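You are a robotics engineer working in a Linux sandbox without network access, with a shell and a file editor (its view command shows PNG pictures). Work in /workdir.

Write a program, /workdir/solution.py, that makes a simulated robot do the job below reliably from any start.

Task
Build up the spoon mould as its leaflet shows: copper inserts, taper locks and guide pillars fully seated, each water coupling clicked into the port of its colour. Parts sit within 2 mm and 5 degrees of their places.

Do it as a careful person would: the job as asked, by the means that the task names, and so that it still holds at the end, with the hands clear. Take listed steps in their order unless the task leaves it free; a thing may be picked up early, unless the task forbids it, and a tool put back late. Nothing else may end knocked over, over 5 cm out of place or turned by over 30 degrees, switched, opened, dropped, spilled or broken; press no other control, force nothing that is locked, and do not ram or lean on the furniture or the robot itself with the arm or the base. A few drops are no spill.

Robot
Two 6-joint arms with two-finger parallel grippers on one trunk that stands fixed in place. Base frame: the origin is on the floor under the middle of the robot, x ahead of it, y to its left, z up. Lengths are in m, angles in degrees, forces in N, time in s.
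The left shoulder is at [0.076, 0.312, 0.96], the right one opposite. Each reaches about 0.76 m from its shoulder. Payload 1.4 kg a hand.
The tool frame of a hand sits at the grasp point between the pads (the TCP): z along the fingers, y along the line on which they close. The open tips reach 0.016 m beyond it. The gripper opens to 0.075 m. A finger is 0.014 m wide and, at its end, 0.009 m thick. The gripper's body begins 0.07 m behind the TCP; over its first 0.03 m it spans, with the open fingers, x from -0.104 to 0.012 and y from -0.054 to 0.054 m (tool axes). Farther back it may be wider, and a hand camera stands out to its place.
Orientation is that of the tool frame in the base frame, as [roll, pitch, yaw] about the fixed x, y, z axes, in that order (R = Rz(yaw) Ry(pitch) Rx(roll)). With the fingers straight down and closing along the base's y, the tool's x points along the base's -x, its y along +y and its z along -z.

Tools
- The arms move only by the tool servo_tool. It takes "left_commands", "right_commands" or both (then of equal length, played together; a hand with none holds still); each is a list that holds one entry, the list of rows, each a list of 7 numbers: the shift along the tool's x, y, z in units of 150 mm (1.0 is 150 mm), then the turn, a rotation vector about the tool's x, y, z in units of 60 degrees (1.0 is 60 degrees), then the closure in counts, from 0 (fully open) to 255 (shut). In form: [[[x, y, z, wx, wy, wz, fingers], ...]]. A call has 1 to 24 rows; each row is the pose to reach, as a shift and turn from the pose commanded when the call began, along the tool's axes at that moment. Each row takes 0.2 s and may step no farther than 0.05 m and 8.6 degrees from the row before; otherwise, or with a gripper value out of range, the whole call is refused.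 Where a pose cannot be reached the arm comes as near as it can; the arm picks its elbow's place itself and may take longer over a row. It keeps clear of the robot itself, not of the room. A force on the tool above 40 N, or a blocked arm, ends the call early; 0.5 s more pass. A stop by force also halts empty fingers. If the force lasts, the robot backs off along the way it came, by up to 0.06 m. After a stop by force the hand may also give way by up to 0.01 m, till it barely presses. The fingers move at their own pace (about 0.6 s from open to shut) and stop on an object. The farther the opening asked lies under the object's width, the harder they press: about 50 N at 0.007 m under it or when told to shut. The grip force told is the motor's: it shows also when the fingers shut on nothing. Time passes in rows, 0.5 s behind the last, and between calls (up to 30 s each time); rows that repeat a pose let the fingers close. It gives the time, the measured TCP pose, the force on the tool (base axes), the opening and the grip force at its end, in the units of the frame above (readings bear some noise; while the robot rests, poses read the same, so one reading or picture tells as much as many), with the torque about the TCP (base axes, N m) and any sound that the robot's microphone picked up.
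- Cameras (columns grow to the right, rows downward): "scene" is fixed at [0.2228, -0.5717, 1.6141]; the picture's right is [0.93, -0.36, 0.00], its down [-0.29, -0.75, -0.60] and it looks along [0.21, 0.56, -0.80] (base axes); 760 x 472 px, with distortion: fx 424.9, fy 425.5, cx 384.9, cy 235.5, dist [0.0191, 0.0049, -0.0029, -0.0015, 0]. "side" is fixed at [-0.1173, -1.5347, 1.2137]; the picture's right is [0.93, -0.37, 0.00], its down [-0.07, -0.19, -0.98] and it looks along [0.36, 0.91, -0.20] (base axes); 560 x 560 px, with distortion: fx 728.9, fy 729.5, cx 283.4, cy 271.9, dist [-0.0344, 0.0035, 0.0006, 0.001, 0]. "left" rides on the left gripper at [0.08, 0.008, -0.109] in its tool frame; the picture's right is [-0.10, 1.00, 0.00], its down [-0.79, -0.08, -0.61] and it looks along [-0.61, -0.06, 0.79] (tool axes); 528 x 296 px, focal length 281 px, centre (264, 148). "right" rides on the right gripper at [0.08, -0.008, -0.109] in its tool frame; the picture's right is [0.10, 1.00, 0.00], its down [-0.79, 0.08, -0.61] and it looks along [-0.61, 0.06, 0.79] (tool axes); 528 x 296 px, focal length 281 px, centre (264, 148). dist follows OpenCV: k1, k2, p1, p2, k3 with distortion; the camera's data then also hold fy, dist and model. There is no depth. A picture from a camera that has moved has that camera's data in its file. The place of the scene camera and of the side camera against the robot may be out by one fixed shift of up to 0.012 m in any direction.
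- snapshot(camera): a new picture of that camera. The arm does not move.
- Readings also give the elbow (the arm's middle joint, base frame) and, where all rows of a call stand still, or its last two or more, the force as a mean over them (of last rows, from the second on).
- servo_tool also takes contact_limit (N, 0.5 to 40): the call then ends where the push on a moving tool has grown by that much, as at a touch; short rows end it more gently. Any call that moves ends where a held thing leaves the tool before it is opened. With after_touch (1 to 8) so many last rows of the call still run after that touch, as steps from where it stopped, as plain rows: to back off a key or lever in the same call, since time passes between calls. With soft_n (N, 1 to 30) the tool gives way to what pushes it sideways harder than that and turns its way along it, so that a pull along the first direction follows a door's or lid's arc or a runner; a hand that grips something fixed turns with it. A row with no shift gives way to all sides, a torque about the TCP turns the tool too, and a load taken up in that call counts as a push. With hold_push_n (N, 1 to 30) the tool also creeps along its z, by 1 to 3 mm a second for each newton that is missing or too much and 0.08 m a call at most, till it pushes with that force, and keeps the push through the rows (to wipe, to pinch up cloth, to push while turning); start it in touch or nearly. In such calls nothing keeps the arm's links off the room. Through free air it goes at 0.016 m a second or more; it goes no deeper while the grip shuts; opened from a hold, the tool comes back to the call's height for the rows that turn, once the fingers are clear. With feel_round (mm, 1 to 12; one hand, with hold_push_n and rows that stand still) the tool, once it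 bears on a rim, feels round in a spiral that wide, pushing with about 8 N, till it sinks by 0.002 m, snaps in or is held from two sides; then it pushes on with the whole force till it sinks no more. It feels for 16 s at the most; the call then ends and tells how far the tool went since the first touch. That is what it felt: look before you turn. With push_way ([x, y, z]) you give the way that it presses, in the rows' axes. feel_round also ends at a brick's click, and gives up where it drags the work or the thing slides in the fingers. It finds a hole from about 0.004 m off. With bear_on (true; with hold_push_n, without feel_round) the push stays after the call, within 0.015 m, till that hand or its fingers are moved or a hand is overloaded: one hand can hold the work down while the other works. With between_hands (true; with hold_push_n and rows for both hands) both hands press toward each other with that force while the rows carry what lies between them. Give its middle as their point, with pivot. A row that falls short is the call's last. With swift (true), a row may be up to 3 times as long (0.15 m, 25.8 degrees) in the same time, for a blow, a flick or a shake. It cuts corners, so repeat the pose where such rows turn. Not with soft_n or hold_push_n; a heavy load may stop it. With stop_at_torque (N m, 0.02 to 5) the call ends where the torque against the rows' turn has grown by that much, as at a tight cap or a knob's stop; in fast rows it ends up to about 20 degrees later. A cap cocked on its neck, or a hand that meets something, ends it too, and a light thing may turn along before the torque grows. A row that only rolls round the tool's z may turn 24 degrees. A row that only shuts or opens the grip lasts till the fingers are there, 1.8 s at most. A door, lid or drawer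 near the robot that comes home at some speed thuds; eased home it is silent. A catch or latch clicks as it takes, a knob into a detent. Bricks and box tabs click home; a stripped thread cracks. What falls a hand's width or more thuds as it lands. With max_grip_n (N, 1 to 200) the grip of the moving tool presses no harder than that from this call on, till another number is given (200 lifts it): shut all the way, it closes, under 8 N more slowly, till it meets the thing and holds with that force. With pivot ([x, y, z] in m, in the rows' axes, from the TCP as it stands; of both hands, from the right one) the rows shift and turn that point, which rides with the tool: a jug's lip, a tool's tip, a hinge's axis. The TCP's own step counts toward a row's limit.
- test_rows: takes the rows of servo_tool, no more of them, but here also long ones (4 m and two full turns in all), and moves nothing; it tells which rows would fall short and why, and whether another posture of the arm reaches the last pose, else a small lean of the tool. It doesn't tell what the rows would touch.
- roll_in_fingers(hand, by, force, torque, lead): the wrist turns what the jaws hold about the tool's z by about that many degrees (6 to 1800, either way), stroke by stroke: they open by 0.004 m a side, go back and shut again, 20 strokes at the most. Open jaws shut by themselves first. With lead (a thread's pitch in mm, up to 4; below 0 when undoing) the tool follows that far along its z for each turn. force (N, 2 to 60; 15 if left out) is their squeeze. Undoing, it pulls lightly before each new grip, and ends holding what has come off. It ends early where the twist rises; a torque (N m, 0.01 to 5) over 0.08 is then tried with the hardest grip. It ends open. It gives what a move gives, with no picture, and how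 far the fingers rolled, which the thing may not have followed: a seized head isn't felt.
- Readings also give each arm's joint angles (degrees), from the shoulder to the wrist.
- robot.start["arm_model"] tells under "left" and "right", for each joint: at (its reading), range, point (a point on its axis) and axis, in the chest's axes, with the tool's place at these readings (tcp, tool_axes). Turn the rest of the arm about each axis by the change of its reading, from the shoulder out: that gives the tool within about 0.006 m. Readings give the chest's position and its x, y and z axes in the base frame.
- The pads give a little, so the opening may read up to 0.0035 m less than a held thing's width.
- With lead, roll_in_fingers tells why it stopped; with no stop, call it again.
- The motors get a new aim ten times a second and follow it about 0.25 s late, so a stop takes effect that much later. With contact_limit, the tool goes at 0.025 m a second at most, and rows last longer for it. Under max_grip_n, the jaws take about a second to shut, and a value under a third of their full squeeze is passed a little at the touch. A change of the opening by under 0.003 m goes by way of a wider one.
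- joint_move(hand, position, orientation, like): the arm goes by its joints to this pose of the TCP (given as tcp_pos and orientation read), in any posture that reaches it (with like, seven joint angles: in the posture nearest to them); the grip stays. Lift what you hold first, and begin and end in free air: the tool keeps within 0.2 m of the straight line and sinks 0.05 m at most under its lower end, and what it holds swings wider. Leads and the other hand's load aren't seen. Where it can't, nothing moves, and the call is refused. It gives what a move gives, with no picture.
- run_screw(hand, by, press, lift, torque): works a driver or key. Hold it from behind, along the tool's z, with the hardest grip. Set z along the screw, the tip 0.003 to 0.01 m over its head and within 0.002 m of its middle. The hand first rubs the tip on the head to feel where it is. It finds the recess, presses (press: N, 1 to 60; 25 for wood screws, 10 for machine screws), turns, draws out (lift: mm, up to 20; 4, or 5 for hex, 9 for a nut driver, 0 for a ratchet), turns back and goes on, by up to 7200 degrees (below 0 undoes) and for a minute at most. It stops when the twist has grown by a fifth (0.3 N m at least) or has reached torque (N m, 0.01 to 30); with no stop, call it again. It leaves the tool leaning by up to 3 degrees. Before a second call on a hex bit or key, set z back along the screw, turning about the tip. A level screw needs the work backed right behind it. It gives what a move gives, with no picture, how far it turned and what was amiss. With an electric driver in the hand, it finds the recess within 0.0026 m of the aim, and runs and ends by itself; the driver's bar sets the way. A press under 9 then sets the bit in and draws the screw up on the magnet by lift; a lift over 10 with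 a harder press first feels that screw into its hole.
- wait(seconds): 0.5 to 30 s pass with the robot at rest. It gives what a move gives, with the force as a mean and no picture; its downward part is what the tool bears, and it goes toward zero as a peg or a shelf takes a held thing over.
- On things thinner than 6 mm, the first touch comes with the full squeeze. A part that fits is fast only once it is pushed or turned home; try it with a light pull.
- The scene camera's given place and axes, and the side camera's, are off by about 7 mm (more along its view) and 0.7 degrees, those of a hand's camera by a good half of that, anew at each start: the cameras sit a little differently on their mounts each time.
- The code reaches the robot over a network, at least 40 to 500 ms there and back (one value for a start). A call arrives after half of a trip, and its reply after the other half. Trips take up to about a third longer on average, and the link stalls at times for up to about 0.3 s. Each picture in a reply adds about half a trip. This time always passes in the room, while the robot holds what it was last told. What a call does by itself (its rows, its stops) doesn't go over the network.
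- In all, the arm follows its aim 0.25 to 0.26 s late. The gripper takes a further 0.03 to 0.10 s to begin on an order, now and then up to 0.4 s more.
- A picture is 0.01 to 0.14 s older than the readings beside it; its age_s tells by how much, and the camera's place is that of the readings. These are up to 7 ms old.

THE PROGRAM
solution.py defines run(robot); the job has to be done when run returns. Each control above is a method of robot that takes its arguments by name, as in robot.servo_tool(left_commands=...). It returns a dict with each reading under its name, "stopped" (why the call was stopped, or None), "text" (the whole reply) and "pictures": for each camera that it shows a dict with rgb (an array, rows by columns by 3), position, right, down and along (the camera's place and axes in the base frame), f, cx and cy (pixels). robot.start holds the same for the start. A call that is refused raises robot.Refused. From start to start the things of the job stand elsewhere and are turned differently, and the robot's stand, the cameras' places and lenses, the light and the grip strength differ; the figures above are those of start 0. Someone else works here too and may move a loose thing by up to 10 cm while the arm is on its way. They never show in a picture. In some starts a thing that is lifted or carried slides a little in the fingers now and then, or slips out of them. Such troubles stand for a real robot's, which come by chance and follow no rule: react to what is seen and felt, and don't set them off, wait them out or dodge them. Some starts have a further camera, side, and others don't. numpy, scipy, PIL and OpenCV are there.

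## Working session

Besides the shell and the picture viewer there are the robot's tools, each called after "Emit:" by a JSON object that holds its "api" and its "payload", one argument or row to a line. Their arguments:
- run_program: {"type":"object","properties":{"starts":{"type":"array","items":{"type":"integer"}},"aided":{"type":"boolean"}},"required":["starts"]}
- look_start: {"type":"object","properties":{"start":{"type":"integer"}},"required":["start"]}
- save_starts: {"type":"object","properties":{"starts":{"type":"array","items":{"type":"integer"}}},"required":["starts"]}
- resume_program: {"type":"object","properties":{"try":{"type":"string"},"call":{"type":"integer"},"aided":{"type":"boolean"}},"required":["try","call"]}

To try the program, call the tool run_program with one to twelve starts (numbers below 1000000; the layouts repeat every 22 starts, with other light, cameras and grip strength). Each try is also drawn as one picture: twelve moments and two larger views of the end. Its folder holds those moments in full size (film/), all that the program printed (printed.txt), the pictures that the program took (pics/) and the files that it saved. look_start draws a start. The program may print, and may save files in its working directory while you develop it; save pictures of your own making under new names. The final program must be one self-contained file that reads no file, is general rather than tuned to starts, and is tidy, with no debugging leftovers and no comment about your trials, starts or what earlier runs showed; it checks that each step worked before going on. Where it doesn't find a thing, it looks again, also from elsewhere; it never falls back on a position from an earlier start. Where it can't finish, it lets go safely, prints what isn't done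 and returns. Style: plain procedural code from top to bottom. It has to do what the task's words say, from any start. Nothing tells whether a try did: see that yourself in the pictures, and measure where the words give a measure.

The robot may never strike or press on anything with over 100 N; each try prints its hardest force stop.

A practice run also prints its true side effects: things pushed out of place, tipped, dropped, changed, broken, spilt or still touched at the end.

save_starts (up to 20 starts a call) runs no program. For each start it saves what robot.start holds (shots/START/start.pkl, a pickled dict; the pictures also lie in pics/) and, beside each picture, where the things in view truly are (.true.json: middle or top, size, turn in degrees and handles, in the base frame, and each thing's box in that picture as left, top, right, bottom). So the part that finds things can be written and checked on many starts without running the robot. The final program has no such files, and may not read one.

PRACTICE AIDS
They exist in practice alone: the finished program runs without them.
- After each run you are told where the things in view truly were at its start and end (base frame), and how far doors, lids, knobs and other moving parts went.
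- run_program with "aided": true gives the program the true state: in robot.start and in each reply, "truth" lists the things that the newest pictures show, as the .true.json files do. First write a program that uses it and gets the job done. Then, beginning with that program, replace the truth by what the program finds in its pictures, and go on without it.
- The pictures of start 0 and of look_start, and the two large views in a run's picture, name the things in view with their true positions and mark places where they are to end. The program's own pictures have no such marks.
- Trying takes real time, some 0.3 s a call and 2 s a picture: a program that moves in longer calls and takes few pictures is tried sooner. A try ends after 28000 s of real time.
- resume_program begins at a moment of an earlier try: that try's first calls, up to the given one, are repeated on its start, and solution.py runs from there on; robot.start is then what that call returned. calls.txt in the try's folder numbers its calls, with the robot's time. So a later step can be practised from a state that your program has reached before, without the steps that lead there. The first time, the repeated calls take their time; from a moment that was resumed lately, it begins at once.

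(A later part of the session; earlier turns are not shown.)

```bash
cd /workdir; cat > lst.py <<'E'
import json,glob,sys
for i in map(int,sys.argv[1:]):
    th={}
    for f in glob.glob(f'shots/{i}/pics/*.true.json'):
        for t in json.load(open(f))['things']:
            if 'hose' in t['name']: continue
            th[(t['name'],tuple(t['centre']))]=t
    print(i,' | '.join(f"{''.join(w[0] for w in t['name'].split())} {t['centre'][0]:.3f},{t['centre'][1]:.3f}"+(f" y{t['yaw']:.0f}" if 'ins' in t['name'] else '')+(f" TILT{t['tilt']} y{t['yaw']} z{t['centre'][2]}" if t['tilt'] else '') for k,t in sorted(th.items())))
E
python3 lst.py $(seq 0 23) 29 35 44 51 57
```

```text
0 bwc 0.476,0.203 | ci 0.421,-0.011 y151 | ci 0.422,0.098 y101 | ci 0.510,-0.257 y62 | ci 0.721,0.311 y8 | gp 0.379,-0.101 | gp 0.416,-0.160 | gp 0.450,-0.098 | rwc 0.657,0.236 | tl 0.424,0.268 | tl 0.506,0.264 | tgp 0.633,-0.253
1 bwc 0.438,0.233 | ci 0.331,0.075 y-86 | ci 0.345,-0.042 y-44 | ci 0.376,-0.304 y-140 | ci 0.391,0.099 y-87 | gp 0.628,-0.063 | gp 0.640,-0.122 | gp 0.653,-0.207 | rwc 0.383,0.250 | tl 0.357,0.167 | tl 0.661,0.275 | tgp 0.482,-0.336
2 bwc 0.479,0.282 | ci 0.351,-0.049 y179 | ci 0.369,0.223 y-66 | ci 0.417,-0.161 y138 | ci 0.628,0.189 y168 | gp 0.391,-0.274 | gp 0.507,-0.178 | gp 0.630,-0.007 | rwc 0.441,0.228 | tl 0.337,0.050 | tl 0.389,0.136 | tgp 0.495,-0.321
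3 bwc 0.748,0.255 | ci 0.401,-0.076 y49 | ci 0.408,0.016 y137 | ci 0.413,0.170 y13 | ci 0.474,-0.302 y136 | gp 0.431,-0.146 | gp 0.584,-0.317 | gp 0.690,0.036 | rwc 0.543,0.224 | tl 0.382,0.250 | tl 0.544,0.277 | tgp 0.673,-0.173
4 bwc 0.416,0.241 | ci 0.403,0.105 y-15 | ci 0.428,-0.025 y-14 | ci 0.501,0.299 y-92 | ci 0.528,-0.265 y102 | gp 0.398,-0.224 | gp 0.473,0.111 | gp 0.602,-0.111 | rwc 0.679,0.157 | tl 0.400,0.177 | tl 0.580,0.331 | tgp 0.394,-0.103
5 bwc 0.386,0.289 | ci 0.347,0.110 y-56 | ci 0.359,-0.003 y36 | ci 0.387,-0.141 y132 | ci 0.640,0.090 y-80 | gp 0.501,-0.228 | gp 0.594,-0.060 | gp 0.648,0.008 | rwc 0.488,0.316 | tl 0.335,0.204 | tl 0.422,0.368 | tgp 0.648,-0.195
6 bwc 0.559,0.226 | ci 0.349,0.103 y149 | ci 0.422,-0.086 y34 | ci 0.424,-0.261 y152 | ci 0.440,0.235 y-28 | gp 0.469,-0.177 | gp 0.690,-0.290 | gp 0.697,-0.245 | rwc 0.699,0.268 | tl 0.512,0.269 | tl 0.696,0.203 | tgp 0.617,-0.287
7 bwc 0.548,0.197 TILT61 y143.0 z0.755 | ci 0.349,0.107 y70 | ci 0.355,-0.125 y-54 | ci 0.364,0.003 y-116 | ci 0.416,0.199 y-167 | gp 0.365,-0.211 | gp 0.389,-0.038 TILT94 y-95.0 z0.75 | gp 0.628,-0.005 | rwc 0.631,0.195 | tl 0.370,0.261 | tl 0.552,0.288 | tgp 0.742,-0.270
8 bwc 0.471,0.314 | ci 0.402,-0.035 y-142 | ci 0.404,0.039 y170 | ci 0.418,0.248 y154 | ci 0.534,-0.249 y76 | gp 0.429,-0.242 | gp 0.592,-0.232 | gp 0.686,-0.037 | rwc 0.412,0.187 | tl 0.411,0.097 | tl 0.528,0.239 | tgp 0.729,-0.226
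9 bwc 0.462,0.288 | ci 0.330,-0.138 y-47 | ci 0.368,-0.047 y-98 | ci 0.369,0.054 y145 | ci 0.420,-0.181 y2 | gp 0.433,-0.262 | gp 0.503,-0.299 | gp 0.648,-0.135 | rwc 0.348,0.284 | tl 0.391,0.175 | tl 0.407,0.237 | tgp 0.675,-0.255
10 bwc 0.689,0.047 | ci 0.373,0.277 y55 | ci 0.418,-0.124 y62 | ci 0.451,0.003 y-102 | ci 0.526,-0.262 y60 | gp 0.459,-0.259 | gp 0.704,-0.153 | gp 0.723,-0.197 | rwc 0.487,0.283 | tl 0.436,0.207 | tl 0.523,0.341 | tgp 0.689,-0.097
11 bwc 0.556,0.185 TILT90 y-68.0 z0.75 | ci 0.337,0.157 y-165 | ci 0.345,-0.098 y-70 | ci 0.363,0.009 y-167 | ci 0.377,-0.299 y37 | gp 0.400,-0.116 | gp 0.604,-0.192 | gp 0.693,-0.244 | rwc 0.406,0.238 | tl 0.454,0.278 | tl 0.684,0.268 | tgp 0.514,-0.157
12 bwc 0.639,0.320 | ci 0.373,0.042 y171 | ci 0.380,0.238 y-58 | ci 0.385,-0.092 y147 | ci 0.491,-0.297 y-134 | gp 0.391,-0.218 | gp 0.607,-0.115 | gp 0.633,0.004 | rwc 0.502,0.237 | tl 0.368,0.153 | tl 0.423,0.315 | tgp 0.336,-0.234
13 bwc 0.650,0.218 TILT90 y-73.0 z0.75 | ci 0.354,-0.237 y-139 | ci 0.362,0.093 y-7 | ci 0.368,0.237 y136 | ci 0.396,-0.127 y151 | gp 0.324,-0.163 | gp 0.545,-0.236 | gp 0.648,-0.061 | rwc 0.378,0.327 | tl 0.455,0.255 | tl 0.641,0.037 | tgp 0.451,-0.275
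14 bwc 0.477,0.273 | ci 0.487,0.055 y-10 | ci 0.488,0.155 y-143 | ci 0.513,-0.160 y-39 | ci 0.568,0.278 y-146 | gp 0.428,-0.109 | gp 0.509,-0.295 | gp 0.615,-0.273 | rwc 0.476,-0.067 | tl 0.438,-0.006 | tl 0.692,0.193 | tgp 0.805,-0.292
15 bwc 0.647,-0.078 | ci 0.282,-0.105 y-31 | ci 0.322,-0.032 y134 | ci 0.379,0.028 y-152 | ci 0.489,0.119 y-23 | gp 0.424,-0.352 | gp 0.452,-0.002 | gp 0.491,-0.282 | ml 0.622,-0.335 | rwc 0.535,0.073 | tl 0.570,0.032 | tl 0.740,-0.072 | tgp 0.403,-0.484
16 bwc 0.506,0.279 | ci 0.332,0.368 y77 | ci 0.369,-0.115 y81 | ci 0.375,-0.210 y87 | ci 0.383,0.242 y-90 | gp 0.485,-0.230 | gp 0.567,-0.189 | gp 0.663,-0.236 | rwc 0.629,0.186 | tl 0.347,0.020 | tl 0.431,0.341 | tgp 0.575,-0.057
17 bwc 0.563,0.179 | ci 0.355,0.051 y-75 | ci 0.370,-0.136 y58 | ci 0.381,0.183 y47 | ci 0.407,-0.315 y-31 | gp 0.519,-0.310 | gp 0.638,-0.078 | gp 0.698,-0.256 | rwc 0.644,0.213 | tl 0.366,0.257 | tl 0.368,-0.021 | tgp 0.530,-0.180
18 bwc 0.408,0.285 | ci 0.409,-0.155 y-154 | ci 0.420,-0.085 y6 | ci 0.420,-0.006 y-53 | ci 0.484,0.281 y-8 | gp 0.526,-0.296 | gp 0.622,-0.138 | gp 0.691,0.007 | rwc 0.476,0.181 | tl 0.497,0.344 | tl 0.790,0.302 | tgp 0.489,-0.216
19 bwc 0.606,0.335 | ci 0.337,-0.101 y89 | ci 0.362,0.141 y-88 | ci 0.387,-0.265 y121 | ci 0.418,0.288 y0 | gp 0.398,-0.141 | gp 0.604,-0.242 | gp 0.637,0.024 | rwc 0.385,0.207 | tl 0.319,0.043 | tl 0.491,0.263 | tgp 0.629,0.156
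20 bwc 0.315,0.218 | ci 0.325,-0.179 y67 | ci 0.367,-0.053 y-23 | ci 0.370,0.046 y114 | ci 0.377,0.267 y-104 | gp 0.465,-0.093 | gp 0.631,-0.074 | gp 0.715,-0.066 | rwc 0.476,0.286 | tl 0.357,0.362 | tl 0.470,0.369 | tgp 0.444,-0.235
21 bwc 0.595,0.271 | ci 0.377,0.041 y-146 | ci 0.418,-0.046 y-70 | ci 0.423,0.156 y-136 | ci 0.441,-0.196 y53 | gp 0.552,-0.262 | gp 0.687,-0.164 | gp 0.691,-0.227 | rwc 0.518,0.201 | tl 0.405,0.231 | tl 0.446,0.041 | tgp 0.439,-0.308
22 bwc 0.476,0.203 | ci 0.421,-0.011 y151 | ci 0.422,0.098 y101 | ci 0.510,-0.257 y62 | ci 0.721,0.311 y8 | gp 0.379,-0.101 | gp 0.416,-0.160 | gp 0.450,-0.098 | rwc 0.657,0.236 | tl 0.424,0.268 | tl 0.506,0.264 | tgp 0.633,-0.253
23 bwc 0.438,0.233 | ci 0.331,0.075 y-86 | ci 0.345,-0.042 y-44 | ci 0.376,-0.304 y-140 | ci 0.391,0.099 y-87 | gp 0.628,-0.063 | gp 0.640,-0.122 | gp 0.653,-0.207 | rwc 0.383,0.250 | tl 0.357,0.167 | tl 0.661,0.275 | tgp 0.482,-0.336
29 bwc 0.548,0.197 TILT61 y143.0 z0.755 | ci 0.349,0.107 y70 | ci 0.355,-0.125 y-54 | ci 0.364,0.003 y-116 | ci 0.416,0.199 y-167 | gp 0.365,-0.211 | gp 0.389,-0.038 TILT94 y-95.0 z0.75 | gp 0.628,-0.005 | rwc 0.631,0.195 | tl 0.370,0.261 | tl 0.552,0.288 | tgp 0.742,-0.270
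35 bwc 0.650,0.218 TILT90 y-73.0 z0.75 | ci 0.354,-0.237 y-139 | ci 0.362,0.093 y-7 | ci 0.368,0.237 y136 | ci 0.396,-0.127 y151 | gp 0.324,-0.163 | gp 0.545,-0.236 | gp 0.648,-0.061 | rwc 0.378,0.327 | tl 0.455,0.255 | tl 0.641,0.037 | tgp 0.451,-0.275
44 bwc 0.476,0.203 | ci 0.421,-0.011 y151 | ci 0.422,0.098 y101 | ci 0.510,-0.257 y62 | ci 0.721,0.311 y8 | gp 0.379,-0.101 | gp 0.416,-0.160 | gp 0.450,-0.098 | rwc 0.657,0.236 | tl 0.424,0.268 | tl 0.506,0.264 | tgp 0.633,-0.253
51 bwc 0.548,0.197 TILT61 y143.0 z0.755 | ci 0.349,0.107 y70 | ci 0.355,-0.125 y-54 | ci 0.364,0.003 y-116 | ci 0.416,0.199 y-167 | gp 0.365,-0.211 | gp 0.389,-0.038 TILT94 y-95.0 z0.75 | gp 0.628,-0.005 | rwc 0.631,0.195 | tl 0.370,0.261 | tl 0.552,0.288 | tgp 0.742,-0.270
57 bwc 0.650,0.218 TILT90 y-73.0 z0.75 | ci 0.354,-0.237 y-139 | ci 0.362,0.093 y-7 | ci 0.368,0.237 y136 | ci 0.396,-0.127 y151 | gp 0.324,-0.163 | gp 0.545,-0.236 | gp 0.648,-0.061 | rwc 0.378,0.327 | tl 0.455,0.255 | tl 0.641,0.037 | tgp 0.451,-0.275
```

```bash
cd /workdir; cat > m2.py <<'E'
import pickle,cv2,numpy as np,sys
ims=[]
for i in (18,19,20,21):
    s=pickle.load(open(f'shots/{i}/start.pkl','rb'))
    ims.append(s['pictures']['scene']['rgb'][:,:,::-1].copy())
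cv2.imwrite('v/a.png',np.vstack([np.hstack(ims[k:k+2]) for k in (0,2)]))
s=pickle.load(open(f'shots/15/start.pkl','rb'))
im=s['pictures']['scene']['rgb'][:,:,::-1]
cv2.imwrite('v/b.png',cv2.resize(im[30:430,60:510],None,fx=3,fy=3,interpolation=cv2.INTER_CUBIC))
E
python3 m2.py
```

```text
(no output)
```

View /workdir/v/a.png

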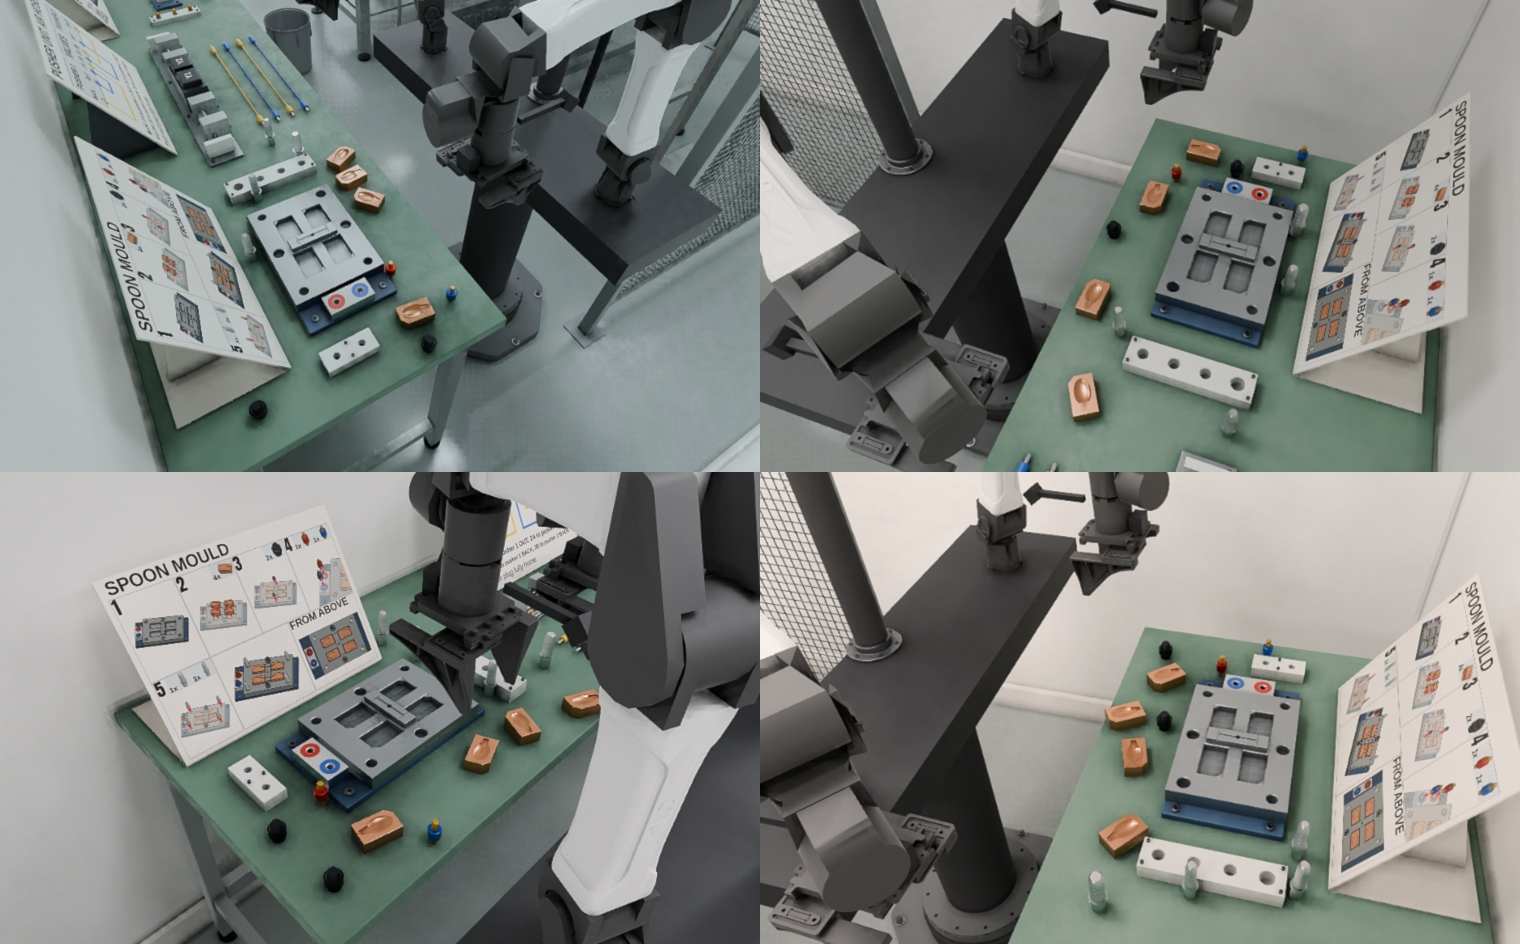

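View /workdir/v/b.png

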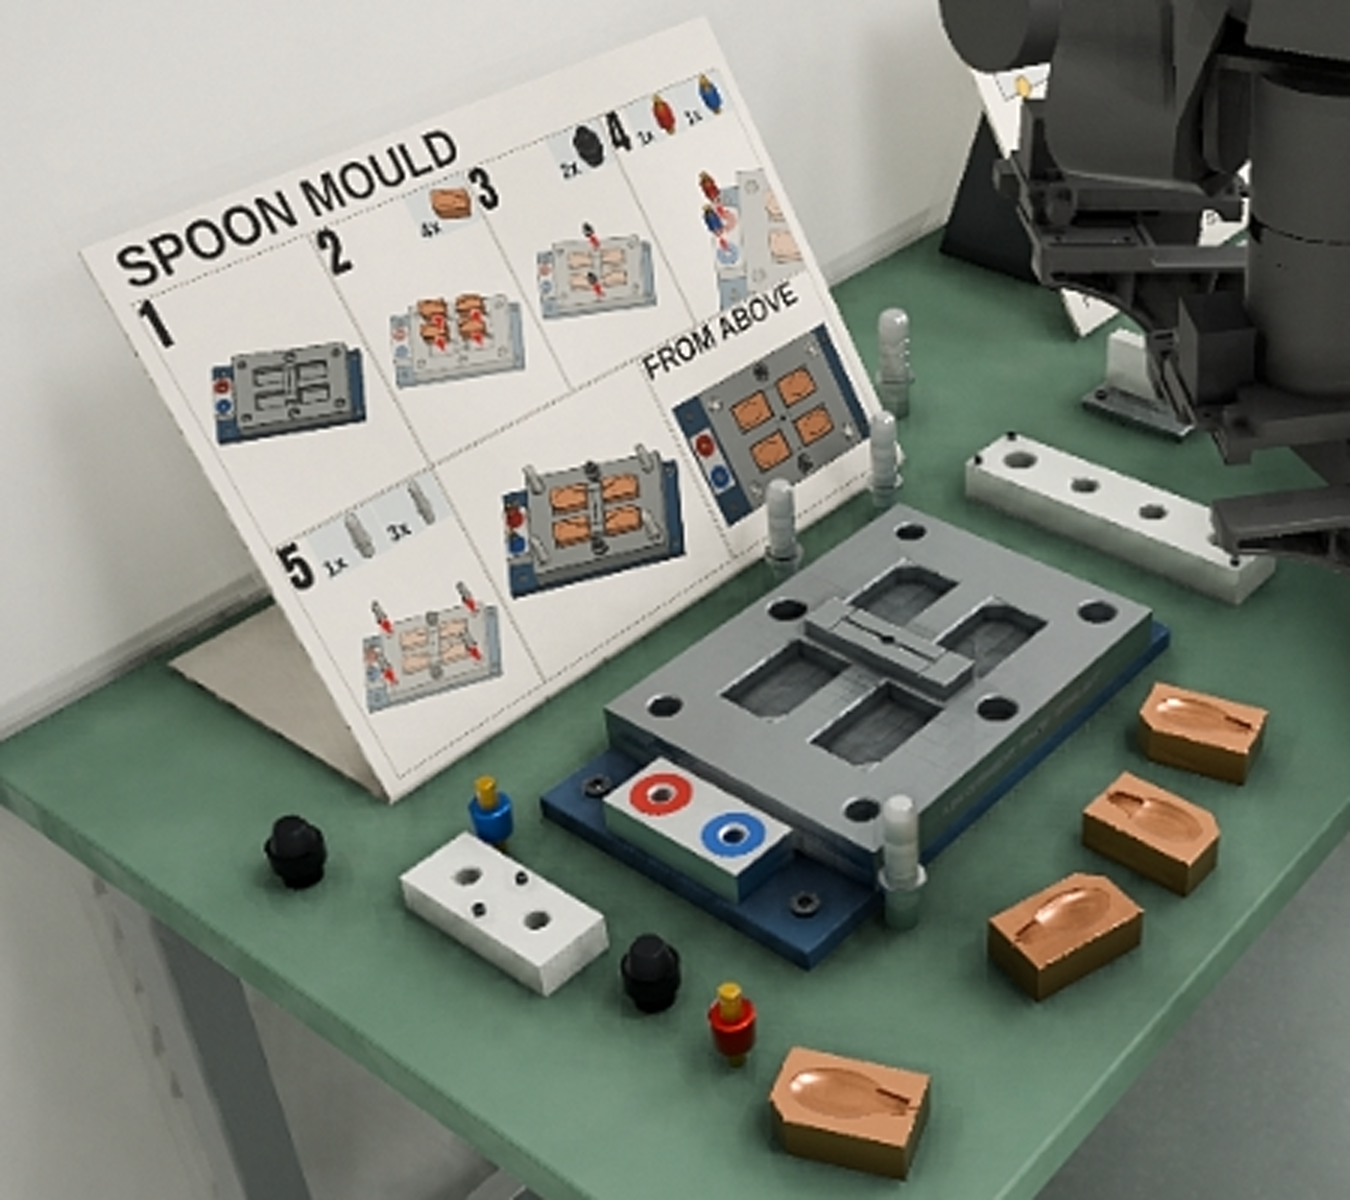

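```bash
cd /workdir; cat > kin0.py <<'E'
import pickle,numpy as np
from scipy.spatial.transform import Rotation as Ro
np.set_printoptions(precision=4,suppress=True,linewidth=160)
for i in (0,1,5,15):
  s=pickle.load(open(f'shots/{i}/start.pkl','rb'))
  for h in ('left','right'):
    m=s['arm_model'][h]
    at=np.array(m['at']);P=np.array(m['point']);A=np.array(m['axis']);t=np.array(m['tcp']);T=np.array(m['tool_axes']).T
    q=np.array([0,0,0,90,0,90,0.])
    R=np.eye(3);p=np.zeros(3);PP=[];AA=[]
    for k in range(7):
        PP.append(R@P[k]+p);AA.append(R@A[k])
        if k==2: continue
        r=Ro.from_rotvec(A[k]/np.linalg.norm(A[k])*np.radians(q[k]-at[k])).as_matrix()
        p=R@(P[k]-r@P[k])+p;R=R@r
    print(i,h,s['chest position'],s['chest axes'] if h=='left' else '');print(np.hstack([PP,AA]));print(R@t+p,(R@T).ravel())
E
python3 kin0.py
```

```text
0 left [-0.0001, -0.0, 0.9599] [[1.0, 0.0, 0.0], [0.0, 1.0, 0.0], [0.0, 0.0, 1.0]]
[[ 0.06    0.3    -0.0409  0.      0.     -1.    ]
 [ 0.08    0.2999  0.     -0.      1.      0.    ]
 [ 0.08    0.2999  0.      0.      0.      0.    ]
 [ 0.08    0.3     0.264  -0.      1.      0.    ]
 [ 0.325   0.3     0.324  -0.      1.      0.    ]
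 [ 0.399   0.3     0.3635  0.0002  0.      1.    ]
 [ 0.4343  0.3     0.324  -1.     -0.0001  0.0002]]
[0.5652 0.3001 0.28  ] [-0.0002 -0.0001  1.     -0.      1.      0.0001 -1.      0.     -0.0002]
0 right [-0.0001, -0.0, 0.9599] 
[[ 0.06   -0.3    -0.0409  0.      0.      1.    ]
 [ 0.08   -0.3     0.     -0.      1.0001  0.    ]
 [ 0.08   -0.3     0.      0.      0.      0.    ]
 [ 0.08   -0.2999  0.264  -0.      1.0001  0.    ]
 [ 0.325  -0.3     0.324  -0.      1.0001  0.    ]
 [ 0.399  -0.3     0.3635  0.0001  0.     -1.    ]
 [ 0.4343 -0.3     0.324   1.      0.      0.    ]]
[ 0.5653 -0.2999  0.28  ] [ 0.     -0.      1.     -0.0001  1.      0.     -1.     -0.      0.    ]
1 left [0.0, 0.0, 0.9598] [[1.0, 0.0, 0.0], [0.0, 1.0, 0.0], [0.0, 0.0, 1.0]]
[[ 0.06    0.3    -0.0409  0.      0.     -1.    ]
 [ 0.08    0.3    -0.     -0.0001  1.      0.    ]
 [ 0.08    0.3    -0.      0.      0.      0.    ]
 [ 0.08    0.2999  0.264  -0.0001  1.      0.    ]
 [ 0.325   0.3     0.324  -0.0001  1.      0.    ]
 [ 0.3991  0.3     0.3635  0.     -0.0001  1.0001]
 [ 0.4343  0.3     0.324  -1.     -0.0001  0.    ]]
[0.5653 0.3    0.2801] [-0.     -0.0001  1.      0.0001  1.      0.0001 -1.      0.0001 -0.    ]
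1 right [0.0, 0.0, 0.9598] 
[[ 0.06   -0.3    -0.0409  0.      0.      1.    ]
 [ 0.08   -0.3     0.      0.      1.      0.    ]
 [ 0.08   -0.3     0.      0.      0.      0.    ]
 [ 0.0801 -0.3     0.264   0.      1.     -0.    ]
 [ 0.325  -0.3     0.324   0.      1.     -0.    ]
 [ 0.399  -0.3     0.3635 -0.0001 -0.     -1.    ]
 [ 0.4343 -0.3     0.324   1.     -0.0001 -0.0001]]
[ 0.5653 -0.3001  0.28  ] [-0.0001  0.0001  1.     -0.      1.     -0.0001 -1.      0.     -0.0001]
5 left [-0.0001, -0.0, 0.9599] [[1.0, 0.0, 0.0], [0.0, 1.0, 0.0], [0.0, 0.0, 1.0]]
[[ 0.06    0.3    -0.0409  0.      0.     -1.    ]
 [ 0.08    0.3     0.      0.0001  1.      0.    ]
 [ 0.08    0.3     0.      0.      0.      0.    ]
 [ 0.08    0.3     0.264   0.0001  1.     -0.    ]
 [ 0.325   0.3     0.3239  0.0001  1.     -0.    ]
 [ 0.3989  0.3     0.3634 -0.0001  0.      1.    ]
 [ 0.4342  0.3     0.324  -1.      0.0001 -0.0001]]
[0.5653 0.3    0.28  ] [ 0.0001  0.0001  1.      0.0001  1.     -0.0001 -1.      0.      0.0001]
5 right [-0.0001, -0.0, 0.9599] 
[[ 0.06   -0.3    -0.0409  0.      0.      1.    ]
 [ 0.0801 -0.3    -0.     -0.      1.      0.    ]
 [ 0.0801 -0.3    -0.      0.      0.      0.    ]
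 [ 0.08   -0.3     0.264  -0.      1.      0.    ]
 [ 0.325  -0.3     0.324  -0.      1.      0.    ]
 [ 0.3991 -0.3     0.3635  0.     -0.0001 -1.    ]
 [ 0.4344 -0.3     0.324   1.      0.0001 -0.    ]]
[ 0.5653 -0.3     0.28  ] [ 0.0001  0.      1.     -0.0001  1.      0.0001 -1.     -0.0001 -0.    ]
15 left [-0.0, 0.0001, 0.9601] [[1.0, 0.0004, 0.0], [-0.0004, 1.0, 0.0], [0.0, 0.0, 1.0]]
[[ 0.06    0.3    -0.0409  0.      0.     -1.    ]
 [ 0.08    0.3    -0.     -0.0001  1.      0.    ]
 [ 0.08    0.3     0.      0.      0.      0.    ]
 [ 0.08    0.3     0.264  -0.0001  1.      0.    ]
 [ 0.325   0.3     0.324  -0.0001  1.      0.    ]
 [ 0.3989  0.3001  0.3635 -0.0001 -0.0001  1.    ]
 [ 0.4342  0.3     0.324  -1.     -0.     -0.0001]]
[0.5653 0.3    0.28  ] [ 0.     -0.      1.      0.      1.      0.     -1.      0.      0.0001]
15 right [-0.0, 0.0001, 0.9601] 
[[ 0.06   -0.3    -0.0409  0.      0.      1.    ]
 [ 0.08   -0.3     0.      0.0001  1.      0.    ]
 [ 0.08   -0.3     0.      0.      0.      0.    ]
 [ 0.08   -0.3     0.264   0.0001  1.      0.    ]
 [ 0.3251 -0.3     0.324   0.0001  1.      0.    ]
 [ 0.399  -0.3     0.3634 -0.0001 -0.     -1.    ]
 [ 0.4344 -0.3     0.3239  1.     -0.     -0.0001]]
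[ 0.5653 -0.3     0.2799] [-0.0001 -0.      1.     -0.      1.     -0.     -1.      0.     -0.0001]
```

```bash
cd /workdir; cat > base.py <<'E'
import numpy as np, cv2, math
from scipy.spatial.transform import Rotation as Ro
np.set_printoptions(precision=4,suppress=True,linewidth=170)
def rv(v): return cv2.Rodrigues(np.asarray(v,float))[0]
def lg(R): return Ro.from_matrix(R).as_rotvec()
def rz(a): return rv([0,0,a])
def ry(a): return rv([0,a,0])
def rx(a): return rv([a,0,0])
def T(R,p):
    M=np.eye(4);M[:3,:3]=R;M[:3,3]=p;return M
def inv(M): return T(M[:3,:3].T,-M[:3,:3].T@M[:3,3])
D=math.radians
def toolR(head,tilt):
    # head: heading of -x_tool ; tilt>0: fingers lean towards that heading (camera below)
    return rz(D(head))@ry(-D(tilt))@np.diag([-1.,1,-1])
def pose(r,h): return T(Ro.from_euler('xyz',r[h+'_orientation'],degrees=True).as_matrix(),r[h+'_tcp_pos'])
def ik(h,M):
    s=1 if h=='left' else -1
    R=M[:3,:3];W=M[:3,3]-0.1663*R[:,2]-0.044*R[:,0]-[0.06,0.3*s,0.96]
    a=math.atan2(W[1],W[0]);r=math.hypot(W[0],W[1]);Rl=rz(-a)@R
    z=Rl[:,2];phi=math.atan2(-z[2],z[0]);q5=math.asin(np.clip(z[1],-1,1))
    px=r-0.02-0.074*math.cos(phi);pz=W[2]+0.074*math.sin(phi)
    d=math.hypot(px,pz);l1=0.264;l2=math.hypot(.245,.06)
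    if d>=l1+l2: return None
    e=math.acos((d*d-l1*l1-l2*l2)/(2*l1*l2))
    q2=math.atan2(px,pz)-math.atan2(l2*math.sin(e),l1+l2*math.cos(e))
    q3=e+math.atan2(.06,.245)
    q4=phi-q2-(q3-math.pi/2)
    Rw=(ry(phi)@rz(q5)).T@Rl
    q6=math.atan2(Rw[1,0],-Rw[2,0])
    return np.degrees([-s*a,q2,q3,q4,math.pi/2+s*q5,-s*q6]),d
if __name__=='__main__':
    import pickle
    for i in (0,1,2):
        s=pickle.load(open(f'shots/{i}/start.pkl','rb'))
        for h in('left','right'): print(ik(h,pose(s,h)),s[h+'_joint angles'])
E
python3 base.py
cat > solution.py <<'E'
import sys,os,pickle,time
print(os.getcwd(),os.listdir('.'))
sys.path.insert(0,'/workdir')
from base import *
def run(robot):
    st={'r':robot.start}
    cmd={h:pose(robot.start,h) for h in('left','right')}
    def go(h,M,g=0,**k):
        C=cmd[h];d=inv(C)@M;w=lg(d[:3,:3]);n=max(1,int(np.ceil(max(np.linalg.norm(d[:3,3])/0.04,np.linalg.norm(w)/D(7)))))
        rows=[[*(d[:3,3]*i/n/0.15),*(w*i/n/D(60)),g] for i in range(1,n+1)]
        t=time.time()
        r=robot.servo_tool(**{h+'_commands':[[list(map(float,x)) for x in rows]]},**k);cmd[h]=M;st['r']=r
        e=pose(r,h)
        print(h,'t',r['time_s'],'real',time.time()-t,'err',(e[:3,3]-M[:3,3])*1000,np.degrees(lg(e[:3,:3]@M[:3,:3].T)),r['stopped'],list(r['pictures']),ik(h,e),r[h+'_joint angles'],r[h+'_ft_force'])
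        return r
    log=[]
    def snap(c):
        r=robot.snapshot(camera=c);log.append(r);return r
    r=go('right',T(toolR(0,0),[0.3,-0.45,1.0]));print(r['text'])
    for p,hd,tl in [((0.40,0.15,0.95),0,0),((0.45,0.08,0.90),0,0),((0.5,0.06,0.86),-20,15),((0.52,0.12,0.86),-90,0),((0.55,0.12,0.92),-10,25),((0.58,0.12,0.95),0,40),((0.36,0.2,0.84),0,0),((0.39,0.09,0.82),0,0)]:
        go('left',T(toolR(hd,tl),p));r=snap('left')
    print(r['text'],r.keys())
    go('left',T(toolR(0,0),[0.3,0.35,1.0]))
    r=snap('scene');print(r.get('truth'))
    pickle.dump(log,open('log.pkl','wb'))
E
```

```text
(array([-38.5779,   5.1277, 101.6238,  73.8362,  90.7104, -37.8759]), 0.37187004062542806) [-38.6, 5.2, 0.0, 101.6, 73.8, 90.7, -37.8]
(array([-27.7747,   5.9539, 101.1151,  74.4451,  91.2156, -26.8653]), 0.3734549393867104) [-27.8, 5.9, 0.0, 101.1, 74.4, 91.2, -26.9]
(array([43.9671, 15.9629, 87.1247, 76.0213, 91.2434, 43.0614]), 0.4140652869004755) [44.0, 15.9, 0.0, 87.1, 76.0, 91.2, 43.1]
(array([26.3771,  7.4065, 89.7059, 82.108 , 90.9232, 25.3756]), 0.4070192061806502) [26.4, 7.4, 0.0, 89.7, 82.1, 90.9, 25.4]
(array([27.3501,  9.1538, 90.8781, 78.9789, 88.9316, 26.8544]), 0.4037509429552071) [27.4, 9.2, 0.0, 90.9, 79.0, 88.9, 26.9]
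(array([-30.4034,   5.6329, 100.8502,  74.4463,  90.9932, -29.7999]), 0.3742776275900502) [-30.4, 5.7, 0.0, 100.8, 74.5, 91.0, -29.7]
```

Emit:
{"api": "run_program", "payload": {
  "starts": [0],
  "aided": true
}}

```text
start 0: the program ran to its end; ended at 21 s after 19 calls; force stops 0; side effects: none; picture: runs/004_start0/film.png
truly, at the start (base frame, m): cavity insert middle [0.721, 0.311, 0.752], turned 8.0 degrees; cavity insert middle [0.422, 0.098, 0.752], turned 101.0 degrees; cavity insert middle [0.421, -0.011, 0.752], turned 151.0 degrees; cavity insert middle [0.51, -0.257, 0.752], turned 62.0 degrees; guide pillar middle [0.379, -0.101, 0.778], turned -5.0 degrees; guide pillar middle [0.416, -0.16, 0.778], turned -19.0 degrees; guide pillar middle [0.45, -0.098, 0.778], turned -113.0 degrees; thick guide pillar middle [0.633, -0.253, 0.778], turned 47.0 degrees; taper lock middle [0.506, 0.264, 0.757], turned 145.0 degrees; taper lock middle [0.424, 0.268, 0.757], turned 79.0 degrees; blue water coupling middle [0.476, 0.203, 0.763], turned -105.0 degrees; red water coupling middle [0.657, 0.236, 0.763], turned -169.0 degrees; blue hose plug middle [0.396, -0.388, 0.747], turned 180.0 degrees; yellow hose plug middle [0.436, -0.388, 0.747], turned 180.0 degrees; blue hose plug middle [0.476, -0.388, 0.747], turned 180.0 degrees; yellow hose plug middle [0.516, -0.388, 0.747], turned 180.0 degrees
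truly, at the end (base frame, m): cavity insert middle [0.721, 0.311, 0.752], turned 8.0 degrees; cavity insert middle [0.422, 0.098, 0.752], turned 101.0 degrees; cavity insert middle [0.421, -0.011, 0.752], turned 151.0 degrees; cavity insert middle [0.51, -0.257, 0.752], turned 62.0 degrees; guide pillar middle [0.379, -0.101, 0.778], turned -5.0 degrees; guide pillar middle [0.416, -0.16, 0.778], turned -19.0 degrees; guide pillar middle [0.45, -0.098, 0.778], turned -113.0 degrees; thick guide pillar middle [0.633, -0.253, 0.778], turned 47.0 degrees; taper lock middle [0.506, 0.264, 0.757], turned 145.0 degrees; taper lock middle [0.424, 0.268, 0.757], turned 79.0 degrees; blue water coupling middle [0.476, 0.203, 0.763], turned -105.0 degrees; red water coupling middle [0.657, 0.236, 0.763], turned -169.0 degrees; blue hose plug middle [0.396, -0.388, 0.747], turned 180.0 degrees; yellow hose plug middle [0.436, -0.388, 0.747], turned 180.0 degrees; blue hose plug middle [0.476, -0.388, 0.747], turned 180.0 degrees; yellow hose plug middle [0.516, -0.388, 0.747], turned 180.0 degrees
975] None [] (array([-9.6528,  4.8091, 97.2421, 77.9556, 91.4142, -7.8551]), 0.3852802596768027) [-9.7, 4.8, 0.0, 97.2, 78.0, 91.4, -7.9] [1.1, -0.4, -2.3]
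[{'name': 'cavity insert', 'centre': [0.721, 0.311, 0.752], 'size': [0.062, 0.038, 0.024], 'yaw': 8.0, 'tilt': 0, 'foot_top_z': [0.74, 0.764]}, {'name': 'cavity insert', 'centre': [0.422, 0.098, 0.752], 'size': [0.062, 0.038, 0.024], 'yaw': 101.0, 'tilt': 0, 'foot_top_z': [0.74, 0.764]}, {'name': 'cavity insert', 'centre': [0.421, -0.011, 0.752], 'size': [0.062, 0.038, 0.024], 'yaw': 151.0, 'tilt': 0, 'foot_top_z': [0.74, 0.764]}, {'name': 'cavity insert', 'centre': [0.51, -0.257, 0.752], 'size': [0.062, 0.038, 0.024], 'yaw': 62.0, 'tilt': 0, 'foot_top_z': [0.74, 0.764]}, {'name': 'guide pillar', 'centre': [0.379, -0.101, 0.778], 'size': [0.022, 0.022, 0.076], 'yaw': -5.0, 'tilt': 0, 'foot_top_z': [0.74, 0.816]}, {'name': 'guide pillar', 'centre': [0.416, -0.16, 0.778], 'size': [0.022, 0.022, 0.076], 'yaw': -19.0, 'tilt': 0, 'foot_top_z': [0.74, 0.816]}, {'name': 'guide pillar', 'centre': [0.45, -0.098, 0.778], 'size': [0.022, 0.022, 0.076], 'yaw': -113.0, 'tilt': 0, 'foot_top_z': [0.74, 0.816]}, {'name': 'thick guide pillar', 'centre': [0.633, -0.253, 0.778], 'size': [0.026, 0.026, 0.076], 'yaw': 47.0, 'tilt': 0, 'foot_top_z': [0.74, 0.816]}, {'name': 'taper lock', 'centre': [0.506, 0.264, 0.757], 'size': [0.027, 0.027, 0.035], 'yaw': 145.0, 'tilt': 0, 'foot_top_z': [0.74, 0.775]}, {'name': 'taper lock', 'centre': [0.424, 0.268, 0.757], 'size': [0.027, 0.027, 0.035], 'yaw': 79.0, 'tilt': 0, 'foot_top_z': [0.74, 0.775]}, {'name': 'blue water coupling', 'centre': [0.476, 0.203, 0.763], 'size': [0.02, 0.02, 0.046], 'yaw': -105.0, 'tilt': 0, 'foot_top_z': [0.74, 0.786]}, {'name': 'red water coupling', 'centre': [0.657, 0.236, 0.763], 'size': [0.02, 0.02, 0.046], 'yaw': -169.0, 'tilt': 0, 'foot_top_z': [0.74, 0.786]}, {'name': 'blue hose plug', 'centre': [0.396, -0.388, 0.747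], 'size': [0.014, 0.014, 0.044], 'yaw': 180.0, 'tilt': 90, 'foot_top_z': [0.739, 0.755]}, {'name': 'yellow hose plug', 'centre': [0.436, -0.388, 0.747], 'size': [0.014, 0.014, 0.044], 'yaw': 180.0, 'tilt': 90, 'foot_top_z': [0.739, 0.755]}, {'name': 'blue hose plug', 'centre': [0.476, -0.388, 0.747], 'size': [0.014, 0.014, 0.044], 'yaw': 180.0, 'tilt': 90, 'foot_top_z': [0.739, 0.755]}, {'name': 'yellow hose plug', 'centre': [0.516, -0.388, 0.747], 'size': [0.014, 0.014, 0.044], 'yaw': 180.0, 'tilt': 90, 'foot_top_z': [0.739, 0.755]}]
```

```bash
cd /workdir; ls -R runs/004_start0 | head -70; cut -c1-330 runs/004_start0/printed.txt | head -60; cat runs/004_start0/calls.txt | cut -c1-200 | head -8
```

```text
runs/004_start0:
calls.txt
film
film.png
log.pkl
pics
printed.txt
solution.py

runs/004_start0/film:
00_0s.png
01_0s.png
02_5s.png
03_5s.png
04_13s.png
05_13s.png
06_21s.png
07_21s.png
08_21s.png
09_21s.png
10_21s.png
11_21s.png

runs/004_start0/pics:
000_left.json
000_left.png
000_right.json
000_right.png
000_scene.json
000_scene.png
000_side.json
000_side.png
003_left.json
003_left.png
006_left.json
006_left.png
008_left.json
008_left.png
010_left.json
010_left.png
013_left.json
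013_left.png
015_left.json
015_left.png
017_left.json
017_left.png
019_left.json
019_left.png
022_scene.json
022_scene.png
/workdir/runs/004_start0 ['.link', 'solution.py', 'printed.txt', 'pics']
right t 1.0 real 0.9538087844848633 err [ 1.1 -2.5 -0.4] [-1.8072 -1.1889 -0.7188] None [] (array([-27.6827,   9.6447,  89.4785,  78.9908,  91.0597, -26.9813]), 0.40764819055874923) [-27.7, 9.6, 0.0, 89.5, 79.0, 91.0, -27.1] [-5.1, 2.9, -3.7]
time_s: 1.0
left_tcp_pos: [0.2438, 0.4838, 0.9701]
left_orientation: [179.8, -0.9, -179.3]
left_ft_force: [-0.8, 0.7, -0.7]
left_ft_torque: [0.03, 0.03, 0.0]
left_gripper_width: 0.0748
left_grasp_force: 0.1
left_joint angles: [-38.5, 5.2, 0.0, 101.6, 73.8, 90.8, -37.8]
left_elbow: [0.0951, 0.326, 1.2238]
right_tcp_pos: [0.3011, -0.4525, 0.9996]
right_orientation: [-178.2, 1.2, 179.3]
right_ft_force: [-5.1, 2.9, -3.7]
right_ft_torque: [-0.16, 0.0, -0.09]
right_gripper_width: 0.075
right_grasp_force: 0.0
right_joint angles: [-27.7, 9.6, 0.0, 89.5, 79.0, 91.0, -27.1]
right_elbow: [0.1137, -0.3297, 1.2163]
right joints allow a turn about the tool's z of: [150.0, -90.0]
chest position: [-0.0001, -0.0, 0.9599]
chest axes: [[1.0, 0.0, 0.0], [0.0, 1.0, 0.0], [0.0, 0.0, 1.0]]
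left t 3.6 real 2.1662509441375732 err [ 4.1 -1.1  0.8] [-1.2177 -1.6873 -1.2177] None [] (array([21.1737, 31.0577, 71.3185, 75.6163, 89.4527, 19.9655]), 0.45251163127145094) [21.2, 31.0, 0.0, 71.4, 75.6, 89.5, 20.0] [-6.6, 2.9, -2.8]
left t 5.1 real 1.1912832260131836 err [2.7 0.1 4. ] [-1.2057 -1.0937 -0.6115] None [] (array([26.5733, 53.4519, 43.9721, 81.0616, 89.4029, 25.9696]), 0.49841167143837045) [26.6, 53.5, 0.0, 43.8, 81.2, 89.4, 26.0] [-10.9, 5.5, -3.0]
left t 6.7 real 0.9468753337860107 err [-10.    5.1 -12.4] [0.4048 3.8789 1.8952] None [] (array([28.1208, 54.3605, 54.3981, 60.058 , 91.0889, 10.026 ]), 0.4841345656843069) [28.1, 54.4, 0.0, 54.3, 60.1, 91.1, 10.0] [11.1, -5.0, 0.4]
left t 9.8 real 2.166937828063965 err [ 8.2 -9.3  8.9] [-1.9778 -3.1136  0.8538] None [] (array([ 26.3382,  64.7968,  30.3407,  81.1918,  89.6365, -62.796 ]), 0.5108486351659423) [26.4, 64.7, 0.0, 30.6, 81.1, 89.7, -62.8] [-12.8, 5.2, -2.4]
left t 13.0 real 2.366410493850708 err [ -6.8  -3.6 -17. ] [ 0.5623  3.2534 -2.8389] None [] (array([21.1032, 48.3274, 53.8195, 56.3463, 92.9617,  7.7214]), 0.4850331489102983) [21.1, 48.3, 0.0, 53.8, 56.3, 92.9, 7.7] [12.0, -5.4, 1.1]
left t 14.4 real 0.8840634822845459 err [ -5.6   2.  -19.1] [ 0.5352  3.7917 -1.529 ] None [] (array([ 21.4718,  40.4941,  65.2307,  39.8541, 101.9877,  16.0424]), 0.46506327982951823) [21.5, 40.5, 0.0, 65.3, 39.8, 102.0, 16.0] [11.8, -3.3, 2.2]
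left t 16.5 real 1.5402884483337402 err [ 3.6  0.3 -9.8] [1.6987 0.3074 0.4955] None [] (array([ 16.6522,  28.1093, 104.7517,  47.9271,  91.5359,  17.1584]), 0.3619636773737123) [16.7, 28.1, 0.0, 104.8, 47.9, 91.6, 17.2] [5.5, -2.6, -2.7]
left t 17.9 real 0.7097554206848145 err [7.1 1.7 3.4] [-0.2249 -2.598  -1.1043] None [] (array([29.1612, 40.4241, 85.5878, 51.5994, 91.0462, 28.0348]), 0.4181614336361778) [29.2, 40.4, 0.0, 85.7, 51.5, 91.0, 28.0] [-7.2, 3.3, 1.1]
taken dict_keys(['stopped', 'text', 'taken', 'truth', 'pictures'])
left t 20.5 real 1.796241283416748 err [ 5.4  2.  -9.5] [1.3967 0.222  1.7975] None [] (array([-9.6528,  4.8091, 97.2421, 77.9556, 91.4142, -7.8551]), 0.3852802596768027) [-9.7, 4.8, 0.0, 97.2, 78.0, 91.4, -7.9] [1.1, -0.4, -2.3]
[{'name': 'cavity insert', 'centre': [0.721, 0.311, 0.752], 'size': [0.062, 0.038, 0.024], 'yaw': 8.0, 'tilt': 0, 'foot_top_z': [0.74, 0.764]}, {'name': 'cavity insert', 'centre': [0.422, 0.098, 0.752], 'size': [0.062, 0.038, 0.024], 'yaw': 101.0, 'tilt': 0, 'foot_top_z': [0.74, 0.764]}, {'name': 'cavity insert', 'centre': [0.42
1 1.0 s servo_tool
2 3.6 s servo_tool
3 3.7 s snapshot
4 5.1 s servo_tool
5 5.2 s snapshot
6 6.7 s servo_tool
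7 6.8 s snapshot
8 9.8 s servo_tool
```

View /workdir/runs/004_start0/film.png

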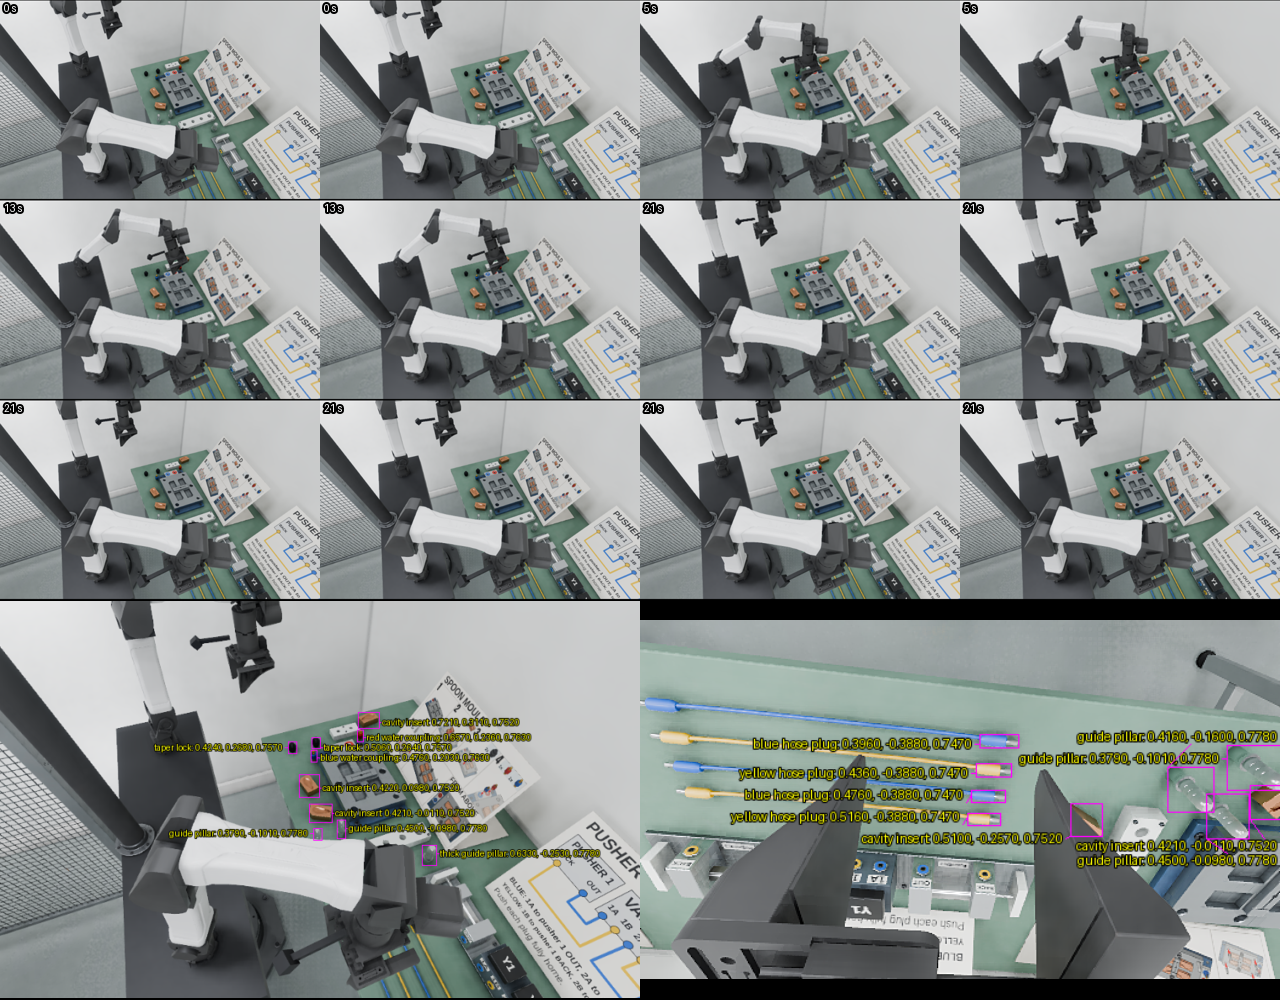

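```bash
cd /workdir; cat > mo.py <<'E'
import sys,cv2,numpy as np,os
# mo.py out cols scale files...
out,cols,sc=sys.argv[1],int(sys.argv[2]),float(sys.argv[3]);ims=[]
for f in sys.argv[4:]:
    im=cv2.imread(f)
    if 'left' in f or 'right' in f: im=im[::-1,::-1]
    im=cv2.resize(im,(int(528*sc),int(296*sc)),interpolation=cv2.INTER_CUBIC)
    cv2.putText(im,os.path.basename(f)[:-4],(5,18),0,.55,(0,255,255),1);ims.append(im)
while len(ims)%cols: ims.append(ims[0]*0)
cv2.imwrite(out,np.vstack([np.hstack(ims[k:k+cols]) for k in range(0,len(ims),cols)]))
E
python3 mo.py v/a.png 2 1.5 $(ls runs/004_start0/pics/*left.png | tail -8)
```

```text
(no output)
```

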